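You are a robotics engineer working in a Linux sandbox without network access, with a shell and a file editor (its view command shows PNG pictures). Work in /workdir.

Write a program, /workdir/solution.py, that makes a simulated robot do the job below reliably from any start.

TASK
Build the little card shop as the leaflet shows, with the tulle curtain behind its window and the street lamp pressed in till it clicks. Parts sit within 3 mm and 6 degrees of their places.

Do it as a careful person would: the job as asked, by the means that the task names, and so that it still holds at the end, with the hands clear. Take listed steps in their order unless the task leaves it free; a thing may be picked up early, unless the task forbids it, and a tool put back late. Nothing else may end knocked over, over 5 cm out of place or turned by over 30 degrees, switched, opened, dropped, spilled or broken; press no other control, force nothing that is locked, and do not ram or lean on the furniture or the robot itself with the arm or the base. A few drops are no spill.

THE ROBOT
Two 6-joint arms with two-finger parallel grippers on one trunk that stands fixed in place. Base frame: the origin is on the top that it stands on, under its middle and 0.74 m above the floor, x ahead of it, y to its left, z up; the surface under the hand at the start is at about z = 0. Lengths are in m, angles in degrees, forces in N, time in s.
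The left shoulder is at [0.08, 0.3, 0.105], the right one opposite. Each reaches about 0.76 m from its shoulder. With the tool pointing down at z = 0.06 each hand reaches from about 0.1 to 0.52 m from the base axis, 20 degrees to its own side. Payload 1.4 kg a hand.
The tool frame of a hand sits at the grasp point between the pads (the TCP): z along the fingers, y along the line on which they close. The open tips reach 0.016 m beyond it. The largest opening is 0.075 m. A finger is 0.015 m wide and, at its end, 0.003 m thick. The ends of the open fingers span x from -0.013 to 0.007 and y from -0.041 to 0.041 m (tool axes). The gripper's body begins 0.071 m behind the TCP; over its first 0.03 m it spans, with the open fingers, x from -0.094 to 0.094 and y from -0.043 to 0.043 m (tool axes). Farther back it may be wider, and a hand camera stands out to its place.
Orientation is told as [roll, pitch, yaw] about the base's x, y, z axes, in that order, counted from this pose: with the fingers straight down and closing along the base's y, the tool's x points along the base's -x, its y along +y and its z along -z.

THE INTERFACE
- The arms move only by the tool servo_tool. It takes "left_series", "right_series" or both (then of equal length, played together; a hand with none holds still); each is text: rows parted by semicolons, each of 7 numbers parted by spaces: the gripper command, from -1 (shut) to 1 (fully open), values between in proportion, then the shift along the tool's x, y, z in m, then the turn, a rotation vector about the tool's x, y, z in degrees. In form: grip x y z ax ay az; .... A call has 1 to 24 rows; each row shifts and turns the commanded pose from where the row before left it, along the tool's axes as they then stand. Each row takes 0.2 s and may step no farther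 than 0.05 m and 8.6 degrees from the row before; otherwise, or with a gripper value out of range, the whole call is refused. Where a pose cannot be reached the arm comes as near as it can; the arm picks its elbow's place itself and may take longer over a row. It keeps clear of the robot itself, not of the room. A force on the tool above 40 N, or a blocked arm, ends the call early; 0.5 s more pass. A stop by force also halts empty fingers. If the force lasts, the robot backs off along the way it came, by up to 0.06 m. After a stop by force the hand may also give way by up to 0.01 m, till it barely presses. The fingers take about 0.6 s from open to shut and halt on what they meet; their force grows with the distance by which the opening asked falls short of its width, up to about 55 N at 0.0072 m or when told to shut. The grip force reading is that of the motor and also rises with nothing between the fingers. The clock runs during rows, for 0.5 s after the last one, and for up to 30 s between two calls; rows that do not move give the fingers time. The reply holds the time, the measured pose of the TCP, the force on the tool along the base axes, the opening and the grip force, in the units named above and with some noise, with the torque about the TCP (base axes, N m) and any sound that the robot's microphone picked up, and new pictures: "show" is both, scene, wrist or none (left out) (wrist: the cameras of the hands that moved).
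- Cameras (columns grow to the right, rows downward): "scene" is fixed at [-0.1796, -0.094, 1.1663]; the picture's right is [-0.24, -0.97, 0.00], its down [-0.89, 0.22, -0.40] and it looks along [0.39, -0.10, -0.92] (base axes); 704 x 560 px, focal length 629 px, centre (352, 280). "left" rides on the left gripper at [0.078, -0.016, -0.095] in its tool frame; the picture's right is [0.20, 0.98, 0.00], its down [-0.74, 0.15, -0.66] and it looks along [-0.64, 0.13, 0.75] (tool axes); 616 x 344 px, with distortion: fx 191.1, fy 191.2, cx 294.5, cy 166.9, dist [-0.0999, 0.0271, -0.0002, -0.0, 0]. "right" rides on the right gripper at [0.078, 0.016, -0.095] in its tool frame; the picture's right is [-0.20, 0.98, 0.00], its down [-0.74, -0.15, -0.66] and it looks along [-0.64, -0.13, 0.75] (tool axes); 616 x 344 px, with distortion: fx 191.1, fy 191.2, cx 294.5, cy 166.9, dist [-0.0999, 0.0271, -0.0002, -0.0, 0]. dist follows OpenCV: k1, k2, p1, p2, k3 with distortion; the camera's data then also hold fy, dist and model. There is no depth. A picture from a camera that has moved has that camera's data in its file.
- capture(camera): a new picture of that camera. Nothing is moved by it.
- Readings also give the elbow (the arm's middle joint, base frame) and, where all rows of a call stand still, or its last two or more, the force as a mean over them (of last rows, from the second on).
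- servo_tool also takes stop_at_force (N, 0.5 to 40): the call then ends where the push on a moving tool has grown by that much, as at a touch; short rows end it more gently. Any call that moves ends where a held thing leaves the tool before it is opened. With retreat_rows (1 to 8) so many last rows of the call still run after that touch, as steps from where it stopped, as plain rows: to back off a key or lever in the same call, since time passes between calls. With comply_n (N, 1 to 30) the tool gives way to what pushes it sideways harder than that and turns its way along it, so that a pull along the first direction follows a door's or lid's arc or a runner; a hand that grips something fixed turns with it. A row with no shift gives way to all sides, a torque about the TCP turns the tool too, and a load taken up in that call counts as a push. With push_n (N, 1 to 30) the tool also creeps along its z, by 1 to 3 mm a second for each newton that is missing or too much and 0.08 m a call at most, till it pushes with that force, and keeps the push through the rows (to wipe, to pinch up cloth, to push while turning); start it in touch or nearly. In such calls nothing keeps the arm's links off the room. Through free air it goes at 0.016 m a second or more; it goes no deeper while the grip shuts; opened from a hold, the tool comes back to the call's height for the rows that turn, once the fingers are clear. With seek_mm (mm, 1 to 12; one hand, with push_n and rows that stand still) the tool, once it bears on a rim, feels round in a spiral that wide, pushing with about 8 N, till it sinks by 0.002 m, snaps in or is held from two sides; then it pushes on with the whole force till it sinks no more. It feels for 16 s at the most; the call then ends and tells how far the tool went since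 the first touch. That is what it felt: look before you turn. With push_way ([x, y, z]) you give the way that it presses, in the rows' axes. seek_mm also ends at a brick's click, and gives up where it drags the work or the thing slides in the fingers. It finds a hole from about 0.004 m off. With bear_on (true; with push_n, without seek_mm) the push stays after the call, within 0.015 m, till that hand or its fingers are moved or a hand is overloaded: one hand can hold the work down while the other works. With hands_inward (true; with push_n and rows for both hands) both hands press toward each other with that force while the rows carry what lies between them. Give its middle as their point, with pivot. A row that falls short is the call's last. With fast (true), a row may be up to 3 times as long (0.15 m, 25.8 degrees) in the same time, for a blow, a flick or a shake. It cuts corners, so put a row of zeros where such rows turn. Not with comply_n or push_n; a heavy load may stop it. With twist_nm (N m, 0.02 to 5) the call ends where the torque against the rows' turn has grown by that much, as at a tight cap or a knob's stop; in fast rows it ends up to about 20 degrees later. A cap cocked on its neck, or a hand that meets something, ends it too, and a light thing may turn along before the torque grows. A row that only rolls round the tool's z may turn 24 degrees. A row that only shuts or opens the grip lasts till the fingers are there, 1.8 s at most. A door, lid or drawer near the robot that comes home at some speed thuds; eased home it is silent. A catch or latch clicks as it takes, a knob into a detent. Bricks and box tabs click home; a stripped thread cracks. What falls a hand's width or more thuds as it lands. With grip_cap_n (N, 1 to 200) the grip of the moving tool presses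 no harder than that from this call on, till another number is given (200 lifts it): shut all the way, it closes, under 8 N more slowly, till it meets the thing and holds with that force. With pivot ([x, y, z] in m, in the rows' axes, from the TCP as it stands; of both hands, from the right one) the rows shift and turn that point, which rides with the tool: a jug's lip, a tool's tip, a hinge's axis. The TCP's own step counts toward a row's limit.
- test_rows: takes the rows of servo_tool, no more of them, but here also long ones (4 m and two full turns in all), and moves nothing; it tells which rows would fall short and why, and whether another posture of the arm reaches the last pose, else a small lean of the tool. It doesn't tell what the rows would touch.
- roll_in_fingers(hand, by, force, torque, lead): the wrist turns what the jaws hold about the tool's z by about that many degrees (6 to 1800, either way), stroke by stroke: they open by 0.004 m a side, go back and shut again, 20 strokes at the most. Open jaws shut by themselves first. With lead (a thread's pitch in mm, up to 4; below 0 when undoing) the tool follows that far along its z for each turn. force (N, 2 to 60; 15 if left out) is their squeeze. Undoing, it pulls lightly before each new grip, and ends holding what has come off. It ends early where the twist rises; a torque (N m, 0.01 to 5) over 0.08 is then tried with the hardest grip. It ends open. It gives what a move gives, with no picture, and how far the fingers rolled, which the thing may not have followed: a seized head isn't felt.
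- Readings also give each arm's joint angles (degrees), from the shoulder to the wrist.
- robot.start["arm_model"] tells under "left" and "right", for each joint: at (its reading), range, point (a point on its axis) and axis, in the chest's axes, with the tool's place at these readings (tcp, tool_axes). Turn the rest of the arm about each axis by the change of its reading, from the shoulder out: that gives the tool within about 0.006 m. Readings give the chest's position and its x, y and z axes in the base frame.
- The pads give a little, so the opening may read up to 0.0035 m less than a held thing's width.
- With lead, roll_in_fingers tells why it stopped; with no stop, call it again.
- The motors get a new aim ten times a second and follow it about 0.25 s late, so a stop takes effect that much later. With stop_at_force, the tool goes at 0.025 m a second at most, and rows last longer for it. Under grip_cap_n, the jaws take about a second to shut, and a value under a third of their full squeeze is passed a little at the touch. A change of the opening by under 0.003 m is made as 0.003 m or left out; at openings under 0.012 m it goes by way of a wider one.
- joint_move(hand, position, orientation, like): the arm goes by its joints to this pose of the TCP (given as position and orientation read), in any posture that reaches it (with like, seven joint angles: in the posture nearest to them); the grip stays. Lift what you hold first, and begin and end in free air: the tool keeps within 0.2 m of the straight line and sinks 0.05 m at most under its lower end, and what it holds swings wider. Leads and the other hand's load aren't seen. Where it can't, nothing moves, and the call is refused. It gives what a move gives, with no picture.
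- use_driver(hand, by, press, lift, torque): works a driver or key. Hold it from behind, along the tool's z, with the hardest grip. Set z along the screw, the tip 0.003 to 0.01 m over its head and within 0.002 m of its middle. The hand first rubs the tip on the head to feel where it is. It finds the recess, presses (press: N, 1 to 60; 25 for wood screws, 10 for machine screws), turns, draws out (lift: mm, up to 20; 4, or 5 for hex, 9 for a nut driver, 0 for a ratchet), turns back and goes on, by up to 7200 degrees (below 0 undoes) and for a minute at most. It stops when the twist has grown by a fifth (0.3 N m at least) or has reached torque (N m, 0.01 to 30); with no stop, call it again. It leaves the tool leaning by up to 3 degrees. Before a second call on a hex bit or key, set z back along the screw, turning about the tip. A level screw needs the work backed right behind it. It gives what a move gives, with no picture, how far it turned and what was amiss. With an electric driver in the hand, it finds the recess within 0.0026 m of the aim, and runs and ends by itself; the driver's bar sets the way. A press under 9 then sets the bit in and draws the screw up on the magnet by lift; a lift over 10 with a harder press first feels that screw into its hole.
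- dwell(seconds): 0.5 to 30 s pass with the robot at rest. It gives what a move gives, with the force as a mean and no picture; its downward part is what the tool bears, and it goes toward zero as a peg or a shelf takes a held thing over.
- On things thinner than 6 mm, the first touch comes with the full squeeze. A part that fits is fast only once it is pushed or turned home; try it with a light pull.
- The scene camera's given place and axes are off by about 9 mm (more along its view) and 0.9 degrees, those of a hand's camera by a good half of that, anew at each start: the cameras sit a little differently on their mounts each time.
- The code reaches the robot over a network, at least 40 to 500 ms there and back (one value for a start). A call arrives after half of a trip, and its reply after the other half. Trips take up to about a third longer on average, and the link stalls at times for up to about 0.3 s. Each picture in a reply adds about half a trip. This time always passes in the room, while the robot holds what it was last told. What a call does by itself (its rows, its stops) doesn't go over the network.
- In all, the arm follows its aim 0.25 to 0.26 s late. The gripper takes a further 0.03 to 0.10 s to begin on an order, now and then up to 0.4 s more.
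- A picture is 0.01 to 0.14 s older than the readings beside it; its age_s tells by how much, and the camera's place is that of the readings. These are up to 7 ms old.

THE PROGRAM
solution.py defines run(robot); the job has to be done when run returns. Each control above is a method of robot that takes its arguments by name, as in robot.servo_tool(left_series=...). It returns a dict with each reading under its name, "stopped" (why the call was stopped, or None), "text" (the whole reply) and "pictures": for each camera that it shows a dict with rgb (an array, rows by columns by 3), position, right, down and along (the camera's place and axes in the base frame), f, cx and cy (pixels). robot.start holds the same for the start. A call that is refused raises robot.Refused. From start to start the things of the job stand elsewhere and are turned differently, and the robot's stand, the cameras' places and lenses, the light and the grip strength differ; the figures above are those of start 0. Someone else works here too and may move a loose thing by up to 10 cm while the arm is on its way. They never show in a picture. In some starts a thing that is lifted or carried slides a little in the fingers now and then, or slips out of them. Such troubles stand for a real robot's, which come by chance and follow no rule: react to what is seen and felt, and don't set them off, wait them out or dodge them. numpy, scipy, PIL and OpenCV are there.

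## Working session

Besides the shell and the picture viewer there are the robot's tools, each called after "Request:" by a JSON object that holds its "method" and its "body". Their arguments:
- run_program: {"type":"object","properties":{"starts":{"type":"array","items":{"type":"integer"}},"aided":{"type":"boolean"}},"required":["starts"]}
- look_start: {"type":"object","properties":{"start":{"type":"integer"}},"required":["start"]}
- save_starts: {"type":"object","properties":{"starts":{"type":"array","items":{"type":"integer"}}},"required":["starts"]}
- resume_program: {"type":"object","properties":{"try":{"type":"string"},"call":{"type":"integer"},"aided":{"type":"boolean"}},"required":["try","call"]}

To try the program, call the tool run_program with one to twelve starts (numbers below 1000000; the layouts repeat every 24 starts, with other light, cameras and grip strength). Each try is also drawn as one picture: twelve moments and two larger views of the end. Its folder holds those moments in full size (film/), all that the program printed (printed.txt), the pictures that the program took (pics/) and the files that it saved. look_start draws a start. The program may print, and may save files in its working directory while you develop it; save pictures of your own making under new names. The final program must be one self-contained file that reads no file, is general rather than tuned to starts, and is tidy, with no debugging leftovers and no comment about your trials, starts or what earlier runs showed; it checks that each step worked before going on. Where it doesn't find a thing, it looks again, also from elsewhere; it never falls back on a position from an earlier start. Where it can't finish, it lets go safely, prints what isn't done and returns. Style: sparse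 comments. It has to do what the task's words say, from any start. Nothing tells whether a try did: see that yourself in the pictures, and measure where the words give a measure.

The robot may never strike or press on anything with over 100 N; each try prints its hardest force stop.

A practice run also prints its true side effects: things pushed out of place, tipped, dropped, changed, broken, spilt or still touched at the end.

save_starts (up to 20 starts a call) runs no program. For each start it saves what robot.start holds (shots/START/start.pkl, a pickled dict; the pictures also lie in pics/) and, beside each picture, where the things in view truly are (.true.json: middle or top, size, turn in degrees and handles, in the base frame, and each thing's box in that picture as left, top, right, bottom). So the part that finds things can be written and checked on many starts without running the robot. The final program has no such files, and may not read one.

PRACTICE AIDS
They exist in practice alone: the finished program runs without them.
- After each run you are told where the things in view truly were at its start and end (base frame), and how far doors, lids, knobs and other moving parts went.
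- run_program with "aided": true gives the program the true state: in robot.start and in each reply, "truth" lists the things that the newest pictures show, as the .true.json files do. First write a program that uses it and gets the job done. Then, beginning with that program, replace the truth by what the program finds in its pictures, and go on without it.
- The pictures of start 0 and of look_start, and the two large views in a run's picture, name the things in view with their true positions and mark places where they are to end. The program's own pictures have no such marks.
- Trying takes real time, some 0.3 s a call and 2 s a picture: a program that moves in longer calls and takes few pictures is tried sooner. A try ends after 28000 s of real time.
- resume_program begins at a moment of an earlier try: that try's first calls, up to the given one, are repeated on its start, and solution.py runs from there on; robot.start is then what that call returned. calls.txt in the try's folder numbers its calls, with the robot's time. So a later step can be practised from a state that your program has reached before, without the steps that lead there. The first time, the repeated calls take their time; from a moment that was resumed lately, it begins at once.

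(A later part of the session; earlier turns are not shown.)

```bash
cd /workdir && wc -l src/*.py && cat src/a_geom.py src/c_parts.py
```

```text
  169 src/a_geom.py
  112 src/b_shape.py
  177 src/c_parts.py
  197 src/d_view.py
  142 src/e_board.py
   60 src/e_search.py
   28 src/f_calib.py
  205 src/g_arm.py
   57 src/h_plan.py
  285 src/i_bench.py
  200 src/j_build.py
  134 src/k_job.py
 1766 total
"""Builds the little card shop with the right arm and its hand camera.

Lengths are in mm and angles in degrees; poses are 4x4 matrices.
"""
import contextlib
import functools
import itertools
import math

import cv2
import numpy as np
from scipy.optimize import least_squares
from scipy.spatial import cKDTree
from scipy.spatial.transform import Rotation


# ---------------------------------------------------------------- poses

EYE = np.eye(4)


def shift(x=0., y=0., z=0.):
    x, y, z = np.broadcast_arrays(x, y, z)
    T = np.tile(np.eye(4), x.shape + (1, 1))
    T[..., :3, 3] = np.stack([x, y, z], -1)
    return T


def turn(axis, angle):
    a = np.radians(angle)
    i, j = {'x': (1, 2), 'y': (2, 0), 'z': (0, 1)}[axis]
    T = np.tile(np.eye(4), np.shape(a) + (1, 1))
    T[..., i, i] = T[..., j, j] = np.cos(a)
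    T[..., j, i], T[..., i, j] = np.sin(a), -np.sin(a)
    return T


def frame(v):
    """Pose from a shift and a rotation vector."""
    v = np.asarray(v, float)
    T = shift(v[..., 0], v[..., 1], v[..., 2])
    R = Rotation.from_rotvec(v[..., 3:].reshape(-1, 3), degrees=True).as_matrix()
    T[..., :3, :3] = R.reshape(v.shape[:-1] + (3, 3))
    return T


def vector(T):
    w = Rotation.from_matrix(T[..., :3, :3].reshape(-1, 3, 3)).as_rotvec(degrees=True)
    return np.concatenate([T[..., :3, 3], w.reshape(T.shape[:-2] + (3,))], -1)


def inv(T):
    U = T.copy()
    U[..., :3, :3] = np.swapaxes(T[..., :3, :3], -1, -2)
    U[..., :3, 3] = -(U[..., :3, :3] @ T[..., :3, 3:])[..., 0]
    return U


def apply(T, X):
    """Points (n, 3) under one pose or a stack of poses."""
    return np.asarray(X, float) @ np.swapaxes(T[..., :3, :3], -1, -2) + T[..., None, :3, 3]


def unit(v):
    return v / (np.linalg.norm(v, axis=-1, keepdims=True) + 1e-12)


def wrap(angle):
    return (angle + 180) % 360 - 180


def yaw_of(T):
    return np.degrees(np.arctan2(T[..., 1, 0], T[..., 0, 0]))


def tilt_of(T):
    return np.degrees(np.arccos(np.clip(T[..., 2, 2], -1, 1)))


def fallen(T):
    return tilt_of(T) > 25


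def level(T, z):
    return shift(T[0, 3], T[1, 3], z) @ turn('z', yaw_of(T))


def grid(*axes):
    return np.stack(np.meshgrid(*axes, indexing='ij'), -1).reshape(-1, len(axes)).astype(float)


def span(reach, step):
    n = round(reach / step)
    return np.arange(-n, n + 1) * step


# ---------------------------------------------------------------- the arm

DOWN = turn('y', 180)
BASE = np.array([60., -300., 0.])
WRIST_TO_TCP = shift(44, 0, 166.3)
LOWEST = np.array([-148, -88, 27, -88, 2, -118.])
HIGHEST = np.array([173, 118, 175, 88, 178, 118.])
MOUNT = np.array([[-.20277, -.73895, -.64252, 76.71], [.97923, -.15286, -.13323, 16.4],
                  [.00023, -.65619, .7546, -93.86], [0, 0, 0, 1]])
MOUNT = frame(vector(MOUNT))


class Kinematics:
    """The arm as its motors read it or, given a calibration, as it truly stands.

    A calibration holds six joint offsets, the camera's shift and turn on its mount,
    and the height and lean of the arm's stand.
    """

    def __init__(self, calibration=None):
        self.values = x = np.zeros(15) if calibration is None else calibration
        self.give = 0 if calibration is None else np.array([0, .35, 0, -.48, -.35, 0])
        self.mount = MOUNT @ frame(x[6:12])
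        self.stand = shift(*BASE) @ shift(230) @ frame([0, 0, *x[12:], 0]) @ shift(-230)

    def error(self, q):
        lean = q - 90 * np.eye(6)[4]
        lean[..., 3] = q[..., 1:4].sum(-1) - 180
        return self.values[:6] + self.give * np.sin(np.radians(lean))

    def links(self, q):
        """Frames of the shoulder, elbow, forearm end and TCP."""
        q = np.asarray(q, float)
        q = np.moveaxis(q + self.error(q), -1, 0)
        shoulder = self.stand @ turn('z', q[0]) @ shift(20, 0, 105) @ turn('y', q[1])
        elbow = shoulder @ shift(0, 0, 264) @ turn('y', q[2] - 90)
        forearm = elbow @ shift(245, 0, 60) @ turn('y', q[3] - 90)
        wrist = forearm @ shift(0, 0, -74) @ turn('x', 90 - q[4]) @ turn('z', -q[5]) @ DOWN
        return shoulder, elbow, forearm, wrist @ WRIST_TO_TCP

    def pose(self, q):
        return self.links(q)[-1]

    def joints(self, T):
        """Motor angles for poses of the TCP, NaN where out of reach."""
        W = inv(self.stand) @ T @ inv(WRIST_TO_TCP)
        x, y, z = np.moveaxis(W[..., :3, 3], -1, 0)
        swing = np.degrees(np.arctan2(y, x))
        M = turn('z', -swing) @ W @ DOWN
        pitch = np.arctan2(M[..., 0, 2], M[..., 2, 2])
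        out, up = np.hypot(x, y) - 20 + 74 * np.sin(pitch), z - 105 + 74 * np.cos(pitch)
        a, b = 264, math.hypot(245, 60)
        cos = (out ** 2 + up ** 2 - a * a - b * b) / (2 * a * b)
        bend = np.arccos(np.where(np.abs(cos) < 1.01, cos.clip(-1, 1), np.nan))
        q2 = np.degrees(np.arctan2(out, up) - np.arctan2(b * np.sin(bend), a + b * np.cos(bend)))
        q3 = np.degrees(bend + math.atan2(60, 245))
        q = np.stack([swing, q2, q3, np.degrees(pitch) + 180 - q2 - q3,
                      90 + np.degrees(np.arcsin(np.clip(M[..., 1, 2], -1, 1))),
                      -np.degrees(np.arctan2(M[..., 1, 0], M[..., 1, 1]))], -1)
        return q - self.error(q - self.values[:6])

    def room(self, q):
        """Degrees left to the nearest joint limit."""
        low = LOWEST + np.maximum(-self.values[:6] - 2, 0)
        high = HIGHEST - np.maximum(self.values[:6] - 2, 0)
        return np.nan_to_num(np.minimum(q - low, high - q).min(-1), nan=-99)

    def jacobian(self, q, point):
        """Motion, in its own axes, of a frame fixed to the tool, per degree of each joint."""
        return vector(inv(self.pose(q) @ point) @ self.pose(q + .01 * np.eye(6)) @ point).T / .01


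MOTORS = Kinematics()


# ---------------------------------------------------------------- the kit

FLOOR, POST_TOP, RAIL_TOP, RACK_FLOOR, RIDGE, LANTERN = 16., 101., 18., 6., 46., 63.
UP = (0, 0, 1)
POSTS = list(itertools.product((-72, 72), (-22, 62)))
SOCKETS = [oblong(-53.5, -14.5, 23.5, 44.5, FLOOR), oblong(-7.5, 59.5, -10, -6, FLOOR),
           oblong(-58.5, -17.5, -41, -37, FLOOR), circle(11.5, FLOOR, 26, 14),
           circle(10.5, FLOOR, 6, -58), circle(10.5, FLOOR, 46, -58), circle(9.5, FLOOR, -80, -60)]


def rectangle(x0, x1, z0, z1):
    return [(x0, z0), (x1, z0), (x1, z1), (x0, z1)]


def arch(radius, centre, x=0.):
    a = np.linspace(0, np.pi, 13)
    return [(x - radius, 0), (x + radius, 0), *zip(x + radius * np.cos(a), centre + radius * np.sin(a))]


def card(width, height, *openings):
    return Shape([panel(rectangle(-width / 2, width / 2, 0, height))],
                 [(upright(m, side * 1.5), (0, side, 0)) for m in openings for side in (1, -1)], step=2)


PLINTH = Shape([box(-100, 100, -80, 80, 0, FLOOR)]
               + [box(x - 7, x + 7, y - 7, y + 7, FLOOR, POST_TOP) for x, y in POSTS],
               [(outline, UP) for outline in SOCKETS], step=3)
RACK = Shape([box(-88, 88, -130, 130, 0, RACK_FLOOR)]
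             + [box(-80, 80, y - 8, y + 8, RACK_FLOOR, RAIL_TOP) for y in span(112, 56)], step=4)
REAR_WALL, SIDE_WALL, SIGN = card(137, 84), card(77, 84), card(56, 36)
FRONT_WALL = card(137, 84, arch(16, 45, -38), rectangle(-4, 56, 14, 68))
CURTAIN = card(66, 78, rectangle(-28, 28, 14, 69))
GATE = Shape([panel(arch(20, 48))])
CARDS = CURTAIN, GATE, SIGN
COUNTER = Shape([box(-19, 19, -10, 10, 0, 34)])
CHIMNEY = Shape([box(-9, 9, -9, 9, 0, 34)])
DRESS_FORM = Shape([lathe((11, 0), (11, 7), (2.5, 10), (2.5, 19.5), (13, 19.5), (11.3, 30), (7.2, 42),
                          (9.7, 54), (9.5, 60.6), (2.5, 64), (2.5, 70))])
LAMP = Shape([lathe((9, 0), (9, 12), (3.8, 16.7), (3.8, 55.3), (6.6, 55.3), (7.4, 68.3), (8.7, 68.3), (.3, 76))])
POT = Shape([lathe((10, 0), (10, 14), (11.7, 18), (11.7, 23), (9.7, 28))])
ROOF = Shape([np.array([oblong(-85, 85, -55, 55, 0), oblong(-85, 85, -55, 55, 6),
                        oblong(-56, 56, -18, 18, 30)]), box(-52, 52, -15, 15, 30, RIDGE)],
             [(oblong(-44.5, 12.5, -2, 2, RIDGE), UP), (oblong(25.5, 44.5, -9.5, 9.5, RIDGE), UP)], step=2)

# What the hand keeps out of: the leaflets, the scene camera's pole and the arm's own foot.
ROOM = Shape([np.array([oblong(480, 700, -1000, 500, 0), oblong(640, 700, -1000, 500, 280)]),
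              box(-60, 55, -55, 55, 0, 500)], step=20)
ARM_FOOT = Shape([lathe((42, 0), (42, 150)) + BASE, box(-40, 40, -102, 102, 0, 8) + BASE], step=8)
CAMERA = Shape([box(-10, 100, -5, 38, -140, -85)], step=8)


@functools.cache
def hand_shape(gap):
    """The fingers at an opening and the gripper's body, in the tool's frame."""
    sections = [(-70, -92, 23), (-60, -84, 23), (-48, -68, 23), (-25, -41, 12.5), (-11, -26, 7.5), (15, -7, 3)]
    fingers = [np.array([oblong(back, 6, *sorted([side * gap / 2, side * (gap / 2 + thick)]), z)
                         for z, back, thick in sections]) for side in (1, -1)]
    return Shape(fingers + [box(-96, 6, -44, 44, -101, -69), box(-80, -10, -35, 35, -200, -101)], step=3)


# Shade, redness and blueness (logarithms, against the bare table), then the spread of each.
RED, BRICK = (-1.2, 1, .25, .5, .3, .2), (-1.05, .42, -.25, .3, .15, .25)
SLATE, BLACK = (-.85, .1, .1, .2, .07, .07), (-1.45, .08, .03, .45, .12, .15)
IRON, GLOW = (-1.6, -.03, 0, .5, .1, .15), (-.15, .02, -.35, .3, .08, .15)
CLAY, ROSE = (-1.05, .5, -.45, .3, .15, .35), (-1.05, .4, .26, .6, .22, .13)
GREY, PALE = (-.5, -.01, .19, .35, .05, .05), (0, -.05, .16, .2, .05, .05)
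PINK, GREEN = (-.47, .2, .11, .2, .12, .07), (-.43, -.1, -.03, .2, .12, .07)
WOOD, HOLE = (-.35, .15, -.2, .25, .07, .13), (-1.7, .1, .2, .6, .17, .1)


def dots(colour, xs, ys, zs):
    return [(point, colour) for point in grid(xs, ys, zs)]


PAINT = {
    PLINTH: dots(PALE, [-40, -15, 26, 75], [-68], [FLOOR]),
    RACK: dots(WOOD, [-80, 80], [-84, -28, 28, 84], [RACK_FLOOR]),
    REAR_WALL: dots(PINK, [-55, -20, 20, 55], [0], [54]),
    SIDE_WALL: dots(GREEN, [-20, 20], [0], [54]),
    COUNTER: dots(RED, [-15, 0, 15], [0], [10, 32]),
    CHIMNEY: dots(BRICK, [0], [0], [6, 16]) + dots(SLATE, [0], [0], [33]),
    DRESS_FORM: dots(BLACK, [0], [0], [4, 25, 42, 56]),
    LAMP: dots(IRON, [0], [0], [6, 25, 42]) + dots(GLOW, [0], [0], [61]),
    POT: dots(CLAY, [0], [0], [4, 14]) + dots(ROSE, [0], [0], [28]),
    ROOF: (dots(GREY, [-45, -30, 0, 18], [-9, 9], [RIDGE]) + dots(HOLE, [35], [0], [RIDGE])
           + dots(PALE, [-70, 0, 70], [-40, 40], [15])),
}


# For parts that may fall over: how they come to lie, and at what heights they are gripped then.
ON_END, ON_FACE, ON_HEAD = turn('y', 90), turn('x', 90), turn('y', 180)
FALLEN = {COUNTER: ([ON_END, ON_FACE, ON_HEAD], [22, 26, 17, 12]), CHIMNEY: ([ON_END, ON_HEAD], [22, 26, 17, 12]),
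          POT: ([turn('y', 85)], [20, 17]), DRESS_FORM: ([turn('y', 95)], [56]), LAMP: ([ON_END], [66])}


def attitudes(shape):
    """The ways in which a shape rests with its middle over the origin, upright first."""
    out = [EYE]
    for R in FALLEN.get(shape, [[]])[0]:
        corners = apply(R, shape.corners)
        out.append(shift(*-(corners.min(0) + corners.max(0))[:2] / 2, -corners[:, 2].min()) @ R)
    return out


class Thing:
    """Something that rests on the table, on another thing or in the hand; turns: its symmetry."""

    def __init__(self, name, shape, turns=1):
        self.name, self.shape, self.turns, self.round = name, shape, turns, turns > 4
        self.base, self.local, self.dropped = None, None, False

    @property
    def pose(self):
        return self.local if self.base is None else self.base.pose @ self.local

    @property
    def middle(self):
        return apply(self.pose, [(self.shape.low + self.shape.high) / 2])[0]

    def put(self, pose, base=None):
        self.base, self.local = base, pose if base is None else inv(base.pose) @ pose


class Site:
    """A place for a part: where it enters its host (None: the table), and how far it goes in."""

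    def __init__(self, host, mouth, depth, attitude=EYE):
        self.host, self.mouth, self.depth, self.attitude = host, mouth, depth, attitude
        self.local = shift(*mouth) @ shift(z=-depth) @ attitude

    @property
    def pose(self):
        return self.local if self.host is None else self.host.pose @ self.local

    def turned(self, angle):
        return Site(self.host, self.mouth, self.depth, self.attitude @ turn('z', angle))


class Part(Thing):
    """A piece of the kit; holds: the (x, z) at which it may be gripped, best first."""

    def __init__(self, name, shape, turns, home, holds, slot=None):
        super().__init__(name, shape, turns)
        self.home, self.holds, self.slot, self.seated = home, np.array(holds), slot, False


def kit(plinth, rack):
    """The parts in the leaflet's order."""
    def floor(x, y):
        return Site(plinth, (x, y, FLOOR), 8)

    def grooves(x, y, yaw=0):
        return Site(plinth, (x, y, POST_TOP), POST_TOP - FLOOR, turn('z', yaw))

    def slot(x, y):
        return Site(rack, (x, y, RAIL_TOP), RAIL_TOP - RACK_FLOOR)
    roof = Part('roof', ROOF, 1, Site(plinth, (0, 20, POST_TOP), 6), grid([0, 15, -15], [47]))
    side = grid([0, 10, -10], [70, 77])
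    front = [(-17, 76), (0, 80), (-17, 67), (-17, 58), (-32, 76), (20, 80)]
    return [
        Part('counter', COUNTER, 2, floor(-34, 34), grid([0, 7], [31, 36])),
        Part('dress form', DRESS_FORM, 24, floor(26, 14), [(0, 54)]),
        Part('curtain', CURTAIN, 2, floor(26, -8), grid([18, -18], [77]), slot(40, -112)),
        Part('rear wall', REAR_WALL, 2, grooves(0, 62), grid([0, 20, -20], [66, 76, 56]), slot(0, 112)),
        Part('left wall', SIDE_WALL, 2, grooves(-72, 20, 90), side, slot(-40, 0)),
        Part('right wall', SIDE_WALL, 2, grooves(72, 20, 90), side, slot(40, -56)),
        Part('gate', GATE, 2, floor(-38, -39), [(0, 60)], slot(-50, -112)),
        Part('front wall', FRONT_WALL, 1, grooves(0, -22), front, slot(0, 56)),
        Part('left pot', POT, 24, floor(6, -58), [(0, 27)]),
        Part('right pot', POT, 24, floor(46, -58), [(0, 27)]),
        Part('lamp', LAMP, 24, floor(-80, -60), [(0, 21), (0, LANTERN)]),
        roof,
        Part('chimney', CHIMNEY, 4, Site(roof, (35, 0, RIDGE), 8), grid([0], [28, 33])),
        Part('sign', SIGN, 2, Site(roof, (-16, 0, RIDGE), 8), grid([0, 10, -10], [31, 34]), slot(-45, -56)),
    ]
```

```bash
cd /workdir && cat src/g_arm.py src/h_plan.py
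```

```text
# ---------------------------------------------------------------- motion

LAG = np.array([.2, .45, .42, .27, .4, .33])
STIFFNESS = np.array([80, 80, 80, 40, 10, 10.])


class Trouble(Exception):
    """A step did not go as it should."""


class NoWay(Trouble):
    """A motion could not be planned."""


class Astray(Trouble):
    def __init__(self, thing):
        super().__init__(f'the {thing.name} is not where it was')
        self.thing = thing


def servo_rows(path, opening):
    poses = MOTORS.pose(path)
    return ['%.4f %.6f %.6f %.6f %.4f %.4f %.4f' % (min(opening / 37.5 - 1, 1), *v[:3] / 1000, *v[3:])
            for v in vector(inv(poses[:-1]) @ poses[1:])]


class Arm:
    """The right arm; q is what its motors read and aim what they were last told."""

    def __init__(self, robot):
        self.robot, self.model, self.clicked = robot, Kinematics(USUAL), False
        self.note(robot.start)
        self.aim, self.opening = self.q, self.gap
        self.sag, self.in_step = np.array([0, .45, -.5, .2, 0, 0]), False

    def note(self, reply):
        roll, pitch, yaw = reply['right_orientation']
        self.q = MOTORS.joints(shift(*np.asarray(reply['right_position']) * 1000) @ turn('z', yaw)
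                               @ turn('y', pitch) @ turn('x', roll) @ DOWN)
        self.gap, self.reply = max(reply['right_finger_gap'] * 1000, 0), reply
        self.clicked |= any(word in reply.get('text', '') for word in ('snap', 'click'))

    @property
    def pose(self):
        return self.model.pose(self.q)

    def send(self, path, **options):
        """Plays joint angles as rows, with more rows between those that lie far apart."""
        aims = [self.aim]
        for q in np.reshape(path, (-1, 6)):
            step = vector(inv(MOTORS.pose(aims[-1])) @ MOTORS.pose(q))
            size = max(np.linalg.norm(step[:3]) / 32, np.linalg.norm(step[3:]) / 7,
                       np.abs(q - aims[-1]).max() / 8)
            aims.extend(np.linspace(aims[-1], q, int(size) + 2)[1:])
        rows = servo_rows(aims, self.opening)
        for i in range(0, len(rows), 24):
            self.note(self.robot.servo_tool(right_series=';'.join(rows[i:i + 24]), **options))
            if self.reply['stopped']:
                self.aim, self.in_step = self.q, False
                raise Trouble(self.reply['stopped'])
        self.aim = aims[-1]

    def go(self, path, free=True, **options):
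        """Follows a path, allowing for each joint's sag and friction; in free air it learns the sag."""
        path = np.reshape(path, (-1, 6))
        steps = np.diff(np.vstack([self.q, path]), axis=0)
        self.send(path - self.sag + LAG * np.clip(steps / .12, -1, 1), **options)
        if free:
            if np.linalg.norm(self.pose[:3, 3] - self.model.pose(path[-1])[:3, 3]) > 15:
                raise Trouble('the hand did not get where it was sent')
            self.learn(self.q - path[-1], .6 * (np.abs(steps[-1]) > .4))

    def meets_itself(self, path, opening):
        """Asks the robot whether its own body is in the way of a path."""
        path = np.vstack([np.linspace(self.aim, path[0], 9)[:-1], path[-16:] - self.sag])
        return 'body' in self.robot.test_rows(right_series=';'.join(servo_rows(path, opening)))['text']

    def learn(self, error, gain):
        """Adds to the sag, but not what a nearly straight elbow makes of a tiny error in reach."""
        straight = np.clip((60 - self.q[2]) / 20, 0, 1)
        self.sag = self.sag + gain * (error - straight * error[2] * np.array([0, -.5, 1, -.5, 0, 0]))

    def nudge(self, step):
        """Moves some joints by a little, each with a run-up, while friction holds the others."""
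        q, moved = self.q + step, step != 0
        rest = np.where(moved, q - self.sag, self.aim)
        self.send(rest + moved * (LAG * np.c_[[-1, -1, 1, 1, 0]] - np.c_[[.5, .5, 0, 0, 0]]))
        self.learn(self.q - q, .4 * moved)

    def ease(self):
        """Takes the strain off the joints."""
        self.send(self.q - self.sag)

    def dip(self, angle):
        """Turns the shoulder alone, which lowers or raises the hand along a known arc."""
        aim = np.tile(self.aim, (3, 1))
        aim[:, 1] = self.q[1] - self.sag[1] + np.sign(angle) * LAG[1] + angle * np.array([.4, .8, 1])
        self.send(aim)

    def press(self, point, force):
        """Bears straight down with a force at a frame fixed to the tool."""
        down = -(self.pose @ point)[2, :3]
        turns = np.degrees(np.degrees(force * down @ self.model.jacobian(self.q, point)[:3] / 1000) / STIFFNESS)
        self.send(np.linspace(self.aim, self.q - self.sag + turns + LAG * np.clip(turns, -1, 1), 4)[1:])

    def set_aim(self):
        """Ties the servo's aim to a known pose; for free air only."""
        self.aim, T = self.q, MOTORS.pose(self.q)
        angles = Rotation.from_matrix((T @ DOWN)[:3, :3]).as_euler('xyz', degrees=True)
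        self.note(self.robot.joint_move(hand='right', position=(T[:3, 3] / 1000).tolist(),
                                        orientation=angles.tolist(),
                                        like=self.reply['right_joint angles']))
        self.in_step = True

    def fingers(self, opening):
        self.opening = opening
        self.send(self.aim)

    def look(self):
        return View(self.robot.capture(camera='right')['pictures']['right'], self.gap, self.model)


def within_reach(model, hands, pivots, most):
    """Leans poses outward about the pivots by as little as the joints allow.

    Gives the joint angles (NaN where no lean will do) and the lean.
    """
    angles = np.linspace(0, most, 17)
    wrist = (hands @ inv(WRIST_TO_TCP))[..., :3, 3] - BASE
    hinge = shift(*np.moveaxis(pivots, -1, 0)) @ turn('z', np.degrees(np.arctan2(wrist[..., 1], wrist[..., 0])))
    q = model.joints(hinge[..., None, :, :] @ turn('y', -angles) @ (inv(hinge) @ hands)[..., None, :, :])
    ok = model.room(q) > 1
    first = ok.argmax(-1)
    q = np.take_along_axis(q, first[..., None, None], -2)[..., 0, :]
    return np.where(ok.any(-1)[..., None], q, np.nan), angles[first]


def straight(a, b, step=8.):
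    """Poses from a (left out) to b."""
    v = vector(inv(a) @ b)
    n = int(max(np.linalg.norm(v[:3]) / step, np.linalg.norm(v[3:]) / step * 2)) + 1
    return a @ frame(np.linspace(0, 1, n + 1)[1:, None] * v)


class Space:
    """Knows what stands in the way of the hand and its load."""

    def __init__(self, model, obstacles, gap, load=None):
        self.model, self.obstacles = model, obstacles + [(ROOM, np.eye(4))]
        self.bodies = [(hand_shape(round(gap)), np.eye(4)), (CAMERA, np.eye(4))] + ([load] if load else [])
        self.corners = np.vstack([apply(T, shape.corners) for shape, T in self.bodies])

    def height(self, hands):
        return apply(hands, self.corners)[..., 2].min(-1)

    def from_foot(self, hands):
        return np.min([separation(shape, hands @ T, [(ARM_FOOT, EYE)]) for shape, T in self.bodies], 0)

    def clearance(self, q):
        shoulder, elbow, forearm, hands = self.model.links(np.reshape(q, (-1, 6)))
        out = [separation(shape, hands @ T, self.obstacles + [(ARM_FOOT, np.eye(4))])
               for shape, T in self.bodies]
        bones = np.concatenate([apply(shoulder, grid([0], [0], range(100, 265, 40))),
                                apply(elbow, grid(range(0, 245, 40), [0], [50])),
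                                forearm[:, None, :3, 3]], 1)
        out += [shape.distance(apply(inv(T), bones), 65).min(1) - 35 for shape, T in self.obstacles]
        return np.min(out, 0)

    def column(self, q, ceiling):
        """Joint angles that lift the hand from q till all of it is over the ceiling.

        Close to the arm's foot the way also leads outward, where there is room for that.
        """
        path, T = [q], self.model.pose(q)
        foot = self.corners[apply(T, self.corners)[:, 2].argmin()]
        while self.height(T) < ceiling:
            outward = unit((T[:3, 3] - BASE) * [1, 1, 0])
            ways = shift(*np.outer(outward, [0, 12])) @ shift(z=min(15, ceiling + 1 - self.height(T))) @ T
            (q, slanted), _ = within_reach(self.model, ways, apply(ways, [foot])[:, 0], 10)
            near = self.from_foot(T[None])[0]
            if near < 30 and np.isfinite(slanted).all() and self.clearance(slanted)[0] > min(near, 4):
                q = slanted
            if np.isnan(q).any() or len(path) > 20:
                raise NoWay('no way up for the hand')
            T = self.model.pose(q)
            path.append(q)

    def route(self, a, b, ceiling):
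        """Joint angles from a to b, with the forearm raised so as to pass over everything."""
        need = min(self.clearance([a, b]).min(), 25) - 1
        floor = min(self.height(self.model.pose([a, b])).min(), ceiling) - 1
        direct = np.linspace(a, b, int(np.abs(b - a).max() / 6) + 2)
        bow = (np.sin(np.linspace(0, np.pi, len(direct)))[:, None] ** .6).round(6)
        paths = [direct - bow * [0, shoulder, elbow - shoulder * .7, 0, 0, 0]
                 for elbow, shoulder in sorted(grid(range(0, 41, 4), range(0, 31, 10)).tolist(), key=sum)]
        high = [np.r_[q[0], 10, 70, 80, 90, q[5]] for q in (a, b)]
        paths.append(np.vstack([np.linspace(*leg, 12) for leg in zip([a] + high, high + [b])]))
        for q in paths:
            if (self.model.room(q[1:]).min() > min(self.model.room(a), 0)
                    and self.height(self.model.pose(q)).min() > floor and self.clearance(q).min() > need):
                return q[1:]
        raise NoWay('no free way for the arm')


# ---------------------------------------------------------------- choosing a grasp

def grasps(part, lying):
    """Poses of the TCP in a part's frame, the side and tilt of each, and how poor a hold each is."""
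    step = 15 if part.round else 90 if part.shape in (COUNTER, CHIMNEY) else 180
    holds = grid([0], FALLEN[part.shape][1]) if lying else part.holds
    side, tilt, k = grid(range(0, 360, step), span(175 if lying else 55, 5), range(len(holds))).T
    x, z = holds[k.astype(int)].T
    cost = np.hypot(x - x[0], z - z[0]) / 25 + (0 if lying else (tilt / 25) ** 2)
    if part.shape is LAMP and not lying:
        cost += (z < LANTERN) * (tilt / 10) ** 2
    return shift(x, 0, z) @ turn('z', side) @ turn('y', tilt) @ DOWN @ shift(z=-11 * lying), side, tilt, cost


def width(part, grasp):
    """The part's breadth between the fingers."""
    corners = part.shape.corners
    return 2 * apply(inv(grasp), corners[corners[:, 2] > min(grasp[2, 3] - 14, corners[:, 2].max() - 1)])[:, 1].max()


def site_cost(model, obstacles, part, site, poses, rise, play):
    """How awkward each grasp is for a part at a site, with the fingers open by play."""
    sites, hands = shift(z=[0, rise]) @ site, site @ poses
    q, lean = within_reach(model, sites[:, None] @ poses, sites[:, None, :3, 3], 4)
    cost = 2 * np.exp(-model.room(q).min(0).clip(0) / 3) + 2 * lean[0] + lean[1] + (hands[:, 2, 1] / .25) ** 2
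    cost[np.isnan(q).any((0, 2)) | (hands[:, 2, 2] > -.5) | (np.abs(hands[:, 2, 1]) > .4)] = np.inf
    gaps = np.round([width(part, G) + play for G in poses])
    for gap in np.unique(gaps):
        k, space = (gaps == gap) & np.isfinite(cost), Space(model, obstacles, gap)
        if k.any():
            clear = np.minimum(space.clearance(q[0, k]), space.height(hands[k]))
            cost[k] += np.where(clear > 1, 6 * np.exp(-clear.clip(0) / 2.5), np.inf)
            cost[k] += (30 - space.from_foot(hands[k])) / 4
    return cost


def rank_grasps(model, obstacles, part, start, site):
    """(cost, grasp, site) for the ways to carry a part from start to a site, best first."""
    poses, side, tilt, cost = grasps(part, bool(fallen(start)))
    take = cost + site_cost(model, obstacles, part, start, poses, 20, 20)
    if np.isinf(take).all():
        return []
    if part.shape is LAMP and site.depth:
        # Held by its lantern it swings; held by its foot it goes in only part of the way.
        leave = site_cost(model, obstacles, part, shift(z=6) @ site.pose, poses, 6, 11) + 9 * (poses[:, 2, 3] == LANTERN)
    else:
        leave = site_cost(model, obstacles, part, site.pose, poses, site.depth + 4, 11)
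    i, j = np.flatnonzero(np.isfinite(take)), np.flatnonzero(np.isfinite(leave))
    i, j = (index[k] for index, k in zip((i, j), np.nonzero(tilt[i, None] == tilt[j])))
    spin = side[j] - side[i]
    same = (spin * part.turns % 360 == 0) & (np.abs(turn('z', spin) @ poses[i] - poses[j]).max((1, 2)) < .1)
    i, j, spin = i[same], j[same], spin[same]
    best = np.argsort(take[i] + leave[j])
    best = best[np.sort(np.unique(i[best], return_index=True)[1])][:200]
    return [(take[i[k]] + leave[j[k]], poses[i[k]], site.turned(spin[k])) for k in best]
```

```bash
cd /workdir && cat src/i_bench.py
```

```text
# ---------------------------------------------------------------- the work place

def spread_out(q, count):
    """Of many joint angles, a few that differ as much as can be."""
    chosen = [0]
    for _ in range(count - 1):
        apart = np.linalg.norm((q[:, None] - q[chosen]) * [1.5, 1, 1, 1, 1, .5], axis=2)
        chosen.append(apart.min(1).argmax())
    return list(q[chosen])


class Bench:
    """Keeps track of where things are, and moves the hand about between them."""

    def __init__(self, robot):
        self.arm, self.random = Arm(robot), np.random.default_rng(1)
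        self.plinth, self.rack = Thing('plinth', PLINTH), Thing('rack', RACK)
        self.parts, self.load, self.margin = kit(self.plinth, self.rack), None, 45
        for part in self.parts:
            if part.slot:
                part.base, part.local = self.rack, part.slot.local

    def family(self, thing):
        """A thing and all that it carries, each with its pose in the thing's frame."""
        members = {thing: EYE}
        for part in self.parts:
            if part.base is thing:
                members.update({member: part.local @ T for member, T in self.family(part).items()})
        return members

    def obstacles(self, *others):
        roots = [t for t in [self.plinth, self.rack] + self.parts if t.base is None and t.local is not None]
        return [(thing.shape, root.pose @ T) for root in roots for thing, T in self.family(root).items()
                if thing not in others]

    def space(self):
        load = self.load and (self.load.shape, self.load.local)
        return Space(self.arm.model, self.obstacles(), max(self.arm.gap, self.arm.opening), load)

    def ceiling(self):
        tops = [apply(T, shape.corners)[:, 2].max() for shape, T in self.obstacles()]
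        return max([POST_TOP] + tops) + self.margin + 6 * bool(self.load)

    def rise(self):
        path = self.space().column(self.arm.q, self.ceiling())
        if len(path) > 1:
            self.arm.go(path[1:])
        if not self.arm.in_step:
            self.arm.set_aim()

    def travel(self, q):
        self.rise()
        self.arm.go(self.space().route(self.arm.q, q, self.ceiling()))

    def joints(self, hand, pivot):
        q, _ = within_reach(self.arm.model, hand, pivot, 6)
        if np.isnan(q).any():
            raise NoWay('out of reach')
        return q

    def way_down(self, hand, pivot):
        """Joint angles from over the ceiling down to a pose of the hand."""
        return self.space().column(self.joints(hand, pivot), self.ceiling())[::-1]

    def viewpoints(self, target, near, far, count=20000):
        """Joint angles, over the ceiling, from which the camera has a point well in view."""
        model, space, draw = self.arm.model, self.space(), lambda a, b: self.random.uniform(a, b, count)
        lean, wide = (20, 1.2) if self.load else (40, .7)
        cameras = turn('z', draw(-180, 180)) @ turn('x', draw(-lean, lean)) @ turn('y', draw(-lean, lean)) @ DOWN @ MOUNT
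        sight = unit(np.c_[draw(-wide, wide), draw(-.5, -.2), np.ones(count)])
        sight *= draw(near, far)[:, None]
        rays = (cameras[:, :3, :3] @ sight[..., None])[..., 0]
        cameras[:, :3, 3] = target - rays
        hands = cameras @ inv(model.mount)
        k = (unit(rays)[:, 2] < -.6) & (np.linalg.norm(hands[:, :2, 3] - BASE[:2], axis=1) > 150)
        if self.load:
            mount = inv(self.load.local) @ model.mount
            k &= ~self.load.shape.hides(mount[:3, 3], apply(mount, sight), 25)
        for shape, T in self.obstacles():
            spot = apply(inv(T), [target])
            if shape.distance(spot)[0] > 1:
                k[k] = ~shape.hides(spot[0], apply(inv(T), cameras[k, :3, 3]), 0)
        q = model.joints(hands[k])
        q = q[(model.room(q) > 3) & (q[:, 0] < 50) & (q[:, 2] > 30)][:2000]
        q = q[space.height(model.pose(q)) > self.ceiling() + 8][:400]
        return q[space.clearance(q) > 25] if len(q) else q

    def tour(self, stops):
        """Takes a picture at each of the joint angles, the nearest first."""
        views = []
        while stops:
            with contextlib.suppress(NoWay):
                self.travel(stops.pop(np.abs(stops - self.arm.q).max(1).argmin()))
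            views.append(self.arm.look())
        return views

    def watch(self, targets, near, far):
        """Takes a picture of each of the points, from a place that is not far to go to."""
        views = []
        for target in targets:
            q = self.viewpoints(target, near, far)
            if len(q):
                views += self.tour([q[np.abs(q - self.arm.q).max(1).argsort()[len(q) // 20]]])
        return views

    def circle_round(self, target, count, near=170, far=300):
        """Takes pictures of a point from different sides."""
        for extra in (0, 100, 200):
            q = self.viewpoints(target, near, far + extra)
            if len(q) > 20:
                return self.tour(spread_out(q[np.abs(q - self.arm.q).max(1).argsort()], count))
        raise Trouble('no place to look from')

    def sweep(self):
        """Pictures of the whole work place."""
        rounds = [(r, a) for r, way in ((440, 1), (190, -1)) for a in [25, -8, -40, -72, -105][::way]]
        return self.watch([apply(shift(*BASE) @ turn('z', a), [(r, 0, 0)])[0] for r, a in rounds], 280, 340)

    def screens(self, view, *others):
        held = [(self.load.shape, view.hand @ self.load.local)] if self.load and self.load not in others else []
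        return [view.fingers, (ARM_FOOT, EYE)] + held + self.obstacles(*others)

    def sights(self, views, *others):
        return [(view, EYE, self.screens(view, *others)) for view in views]

    def floors(self, views):
        """Those of the pictures in which the plinth's floor can be read."""
        for view in views:
            view.board = read_floor(view, [view.fingers])
        return [view for view in views if view.board]

    def calibrate(self, floors):
        """Looks at the plinth from all round and fits the arm to that; gives the pictures."""
        for _ in range(4):
            self.plinth.put(level(floors[-1].camera @ floors[-1].board[0], 0))
            views = self.circle_round(apply(self.plinth.pose, [(0, 25, FLOOR)])[0], 9)
            fresh = self.floors(views)
            for used in (floors + fresh, fresh) if len(fresh) > 5 else ():
                model, errors = calibrate(self.arm.model, used)
                if errors.max() < 4:
                    self.arm.model, self.margin = model, 14
                    used[-1].place(model)
                    self.plinth.put(level(used[-1].camera @ used[-1].board[0], 0))
                    return views
            floors = fresh or floors
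        raise Trouble('the arm could not be calibrated')

    def survey(self):
        self.arm.opening, views, floors = 10, [], []
        for _ in range(3):
            if not floors:
                views = self.sweep()
                floors = self.floors(views)
        if not floors:
            raise Trouble('the plinth is nowhere to be seen')
        views += self.calibrate(floors)
        for view in views:
            view.place(self.arm.model)
        loose = [self.rack] + [part for part in self.parts if not part.slot]
        for thing in sorted(loose, key=lambda thing: -thing.shape.high[0]):
            self.search(thing, views)
        for thing in loose:
            if thing.local is None or not self.confirm(thing):
                self.find(thing)

    def assembly(self, thing):
        """The shape and the coloured points of a thing with all that it carries."""
        family = self.family(thing)
        return (joined([(member.shape, T) for member, T in family.items()]),
                [(apply(T, [point])[0], colour) for member, T in family.items()
                 for point, colour in PAINT.get(member.shape, [])])

    def match(self, thing, T, views, reach, swing):
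        """Fits a thing's outline near T; gives the pose and the support."""
        shape, sights = self.assembly(thing)[0], self.sights(views, *self.family(thing))
        sights.sort(key=lambda s: -len(s[0].outline(shape, T, s[2])[0]) / np.sum((s[0].camera - T)[:3, 3] ** 2))
        middle = apply(T, [(thing.shape.low + thing.shape.high) / 2])[0]
        radius = np.abs(apply(T, shape.corners) - middle)[:, :2].max()
        swing = 0 if thing.round and not fallen(T) else swing
        ranges = span(reach, 1.5), span(reach, 1.5), 0, 0, 0, span(swing, min(100 / radius, 7.5))
        if thing.dropped:
            return fit(shape, T, sights[:6], ranges, (9, 9, 1.5, 3, 3, swing + .1), 1., inv(T) @ shift(*middle))
        play = 1 if thing.base is None else 4
        return fit(shape, level(T, T[2, 3]), sights[:6], ranges, (9, 9, .3 * play, .1 * play, .1 * play, swing + .1), 1.)

    def room_on_table(self, z, limit, *others):
        """For each cell of the table, how far the nearest thing is at a height."""
        taken = self.obstacles(*others) + [(ROOM, EYE), (ARM_FOOT, EYE)]
        return np.min([shape.distance(apply(inv(T), TABLE + [0, 0, z]), limit) for shape, T in taken], 0)

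    def search(self, thing, views, near=None):
        """Looks for a thing by its colours and outline; tells whether it seems to be there.

        A dropped thing may lie in any way, on the table or on something flat.
        """
        (shape, paint), family, found = self.assembly(thing), self.family(thing), [(0, None, 0)]
        small = shape.high[0] < 25
        for floor in (0, RACK_FLOOR, FLOOR) if thing.dropped else (0,):
            allowed = self.room_on_table(floor + 4, 10, *family) > 3
            if floor:
                allowed &= self.room_on_table(floor - 2, 10, *family) < 0
            if near is not None:
                allowed &= np.linalg.norm(TABLE[..., :2] - near[:2], axis=2) < 200
            for A in attitudes(thing.shape)[:None if thing.dropped else 1] if paint and allowed.any() else ():
                A, circuit = shift(z=floor) @ A, 360 if fallen(A) else 1 if thing.round else 360 / thing.turns
                peaks = colour_peaks([(apply(A, [point])[0], colour) for point, colour in paint], views,
                                     np.arange(0, circuit, 15 if small else 4), allowed, 3)
                found += [(colour, *self.match(thing, T @ A, views, 7.5, 45 if small else 6))
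                          for colour, T in peaks if colour > .2]
        colour, T, support = max(found, key=lambda f: f[0] * f[2])
        self.found = colour, support
        if colour * support > .15:
            thing.put(T)
        return colour * support > .15

    def locate(self, thing, views, reach, swing):
        """Renews a thing's pose from pictures; tells whether it is there."""
        T, support = self.match(thing, thing.pose, views, reach, swing)
        self.support = support
        if support > .33:
            thing.put(T, thing.base)
        return support > .33

    def confirm(self, thing):
        """Looks closely at where a thing seems to be; tells whether it is there."""
        views = self.circle_round(thing.middle + [0, 0, 12], 4 if thing is self.rack or thing.dropped else 2, 150, 260)
        if thing.shape is ROOF:
            thing.put(max((self.match(thing, thing.pose @ turn('z', a), views, 3, 2) for a in (0, 180)),
                          key=lambda f: f[1])[0])
        return self.locate(thing, views, 6, 4) and (thing is not self.plinth or self.track_plinth(views[-1]))

    def find(self, thing):
        """Looks for a thing round where it last was, and then everywhere."""
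        for near in [thing.local[:3, 3]] * 2 * (thing.local is not None) + [None] * 2:
            views = self.sweep() if near is None else self.circle_round(near + [0, 0, 20], 4, 260, 360)
            if thing is self.plinth and any(self.read_plinth(view) for view in views[::-1]):
                return
            if self.search(thing, views, near) and self.confirm(thing):
                return
        raise Trouble(f'the {thing.name} is nowhere to be seen')

    def read_plinth(self, view):
        """Renews the plinth's pose from its floor, where that shows."""
        view.board = read_floor(view, self.screens(view, self.plinth), self.plinth.pose)
        if view.board:
            T, cov = view.camera @ view.board[0], view.board[1]
            off = vector(inv(T) @ level(T, 0))[2:5]
            self.plinth.put(T @ frame(cov[:, 2:5] @ np.linalg.solve(cov[2:5, 2:5] + np.diag([.5, .15, .15]) ** 2, off)))
        return bool(view.board)

    def track_plinth(self, view):
        """Renews the plinth's pose from a picture; tells whether it was seen."""
        if self.read_plinth(view):
            return True
        T, support = align(PLINTH, self.plinth.pose, self.sights([view], self.plinth),
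                           level(self.plinth.pose, 0), (1, 1, .2, .05, .05, .4))
        view.dbg = support
        if support > .4:
            self.plinth.put(T)
        return support > .4

    def track(self, host, view):
        """Renews the pose of what a part goes into."""
        if not (self.track_plinth(view) if host is self.plinth else host is None or self.locate(host, [view], 1.5, 0)):
            raise Astray(host.base or host)

    def examine(self, part):
        """Looks at a part that has been set in; gives its pose as seen, or None if it does not show there."""
        lean, views = 12 * (part.shape in CARDS), []
        top = apply(part.pose, [(0, 0, part.shape.high[2] + 2)])[0]
        if np.linalg.norm((self.arm.pose[:3, 3] - top)[:2]) < 60:
            views.append(self.arm.look())
        for count in (2 if lean or not views else 0, 4):
            views += self.circle_round(top, count, 150, 240) if count else []
            if count == 4 and not self.confirm(self.plinth):
                raise Astray(self.plinth)
            T, support = fit(part.shape, part.pose, self.sights(views, part),
                             (span(1.5, 1.5), span(1.5, 1.5), 0, span(lean, 1), 0, 0),
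                             (1, 1, .5, lean / 2 + .7, .7, 1), 1., shift(z=4))
            self.seen = support, vector(inv(part.pose) @ T)
            if support > .43 and tilt_of(T) < 4.5:
                break
        return T if support > .38 else None
```

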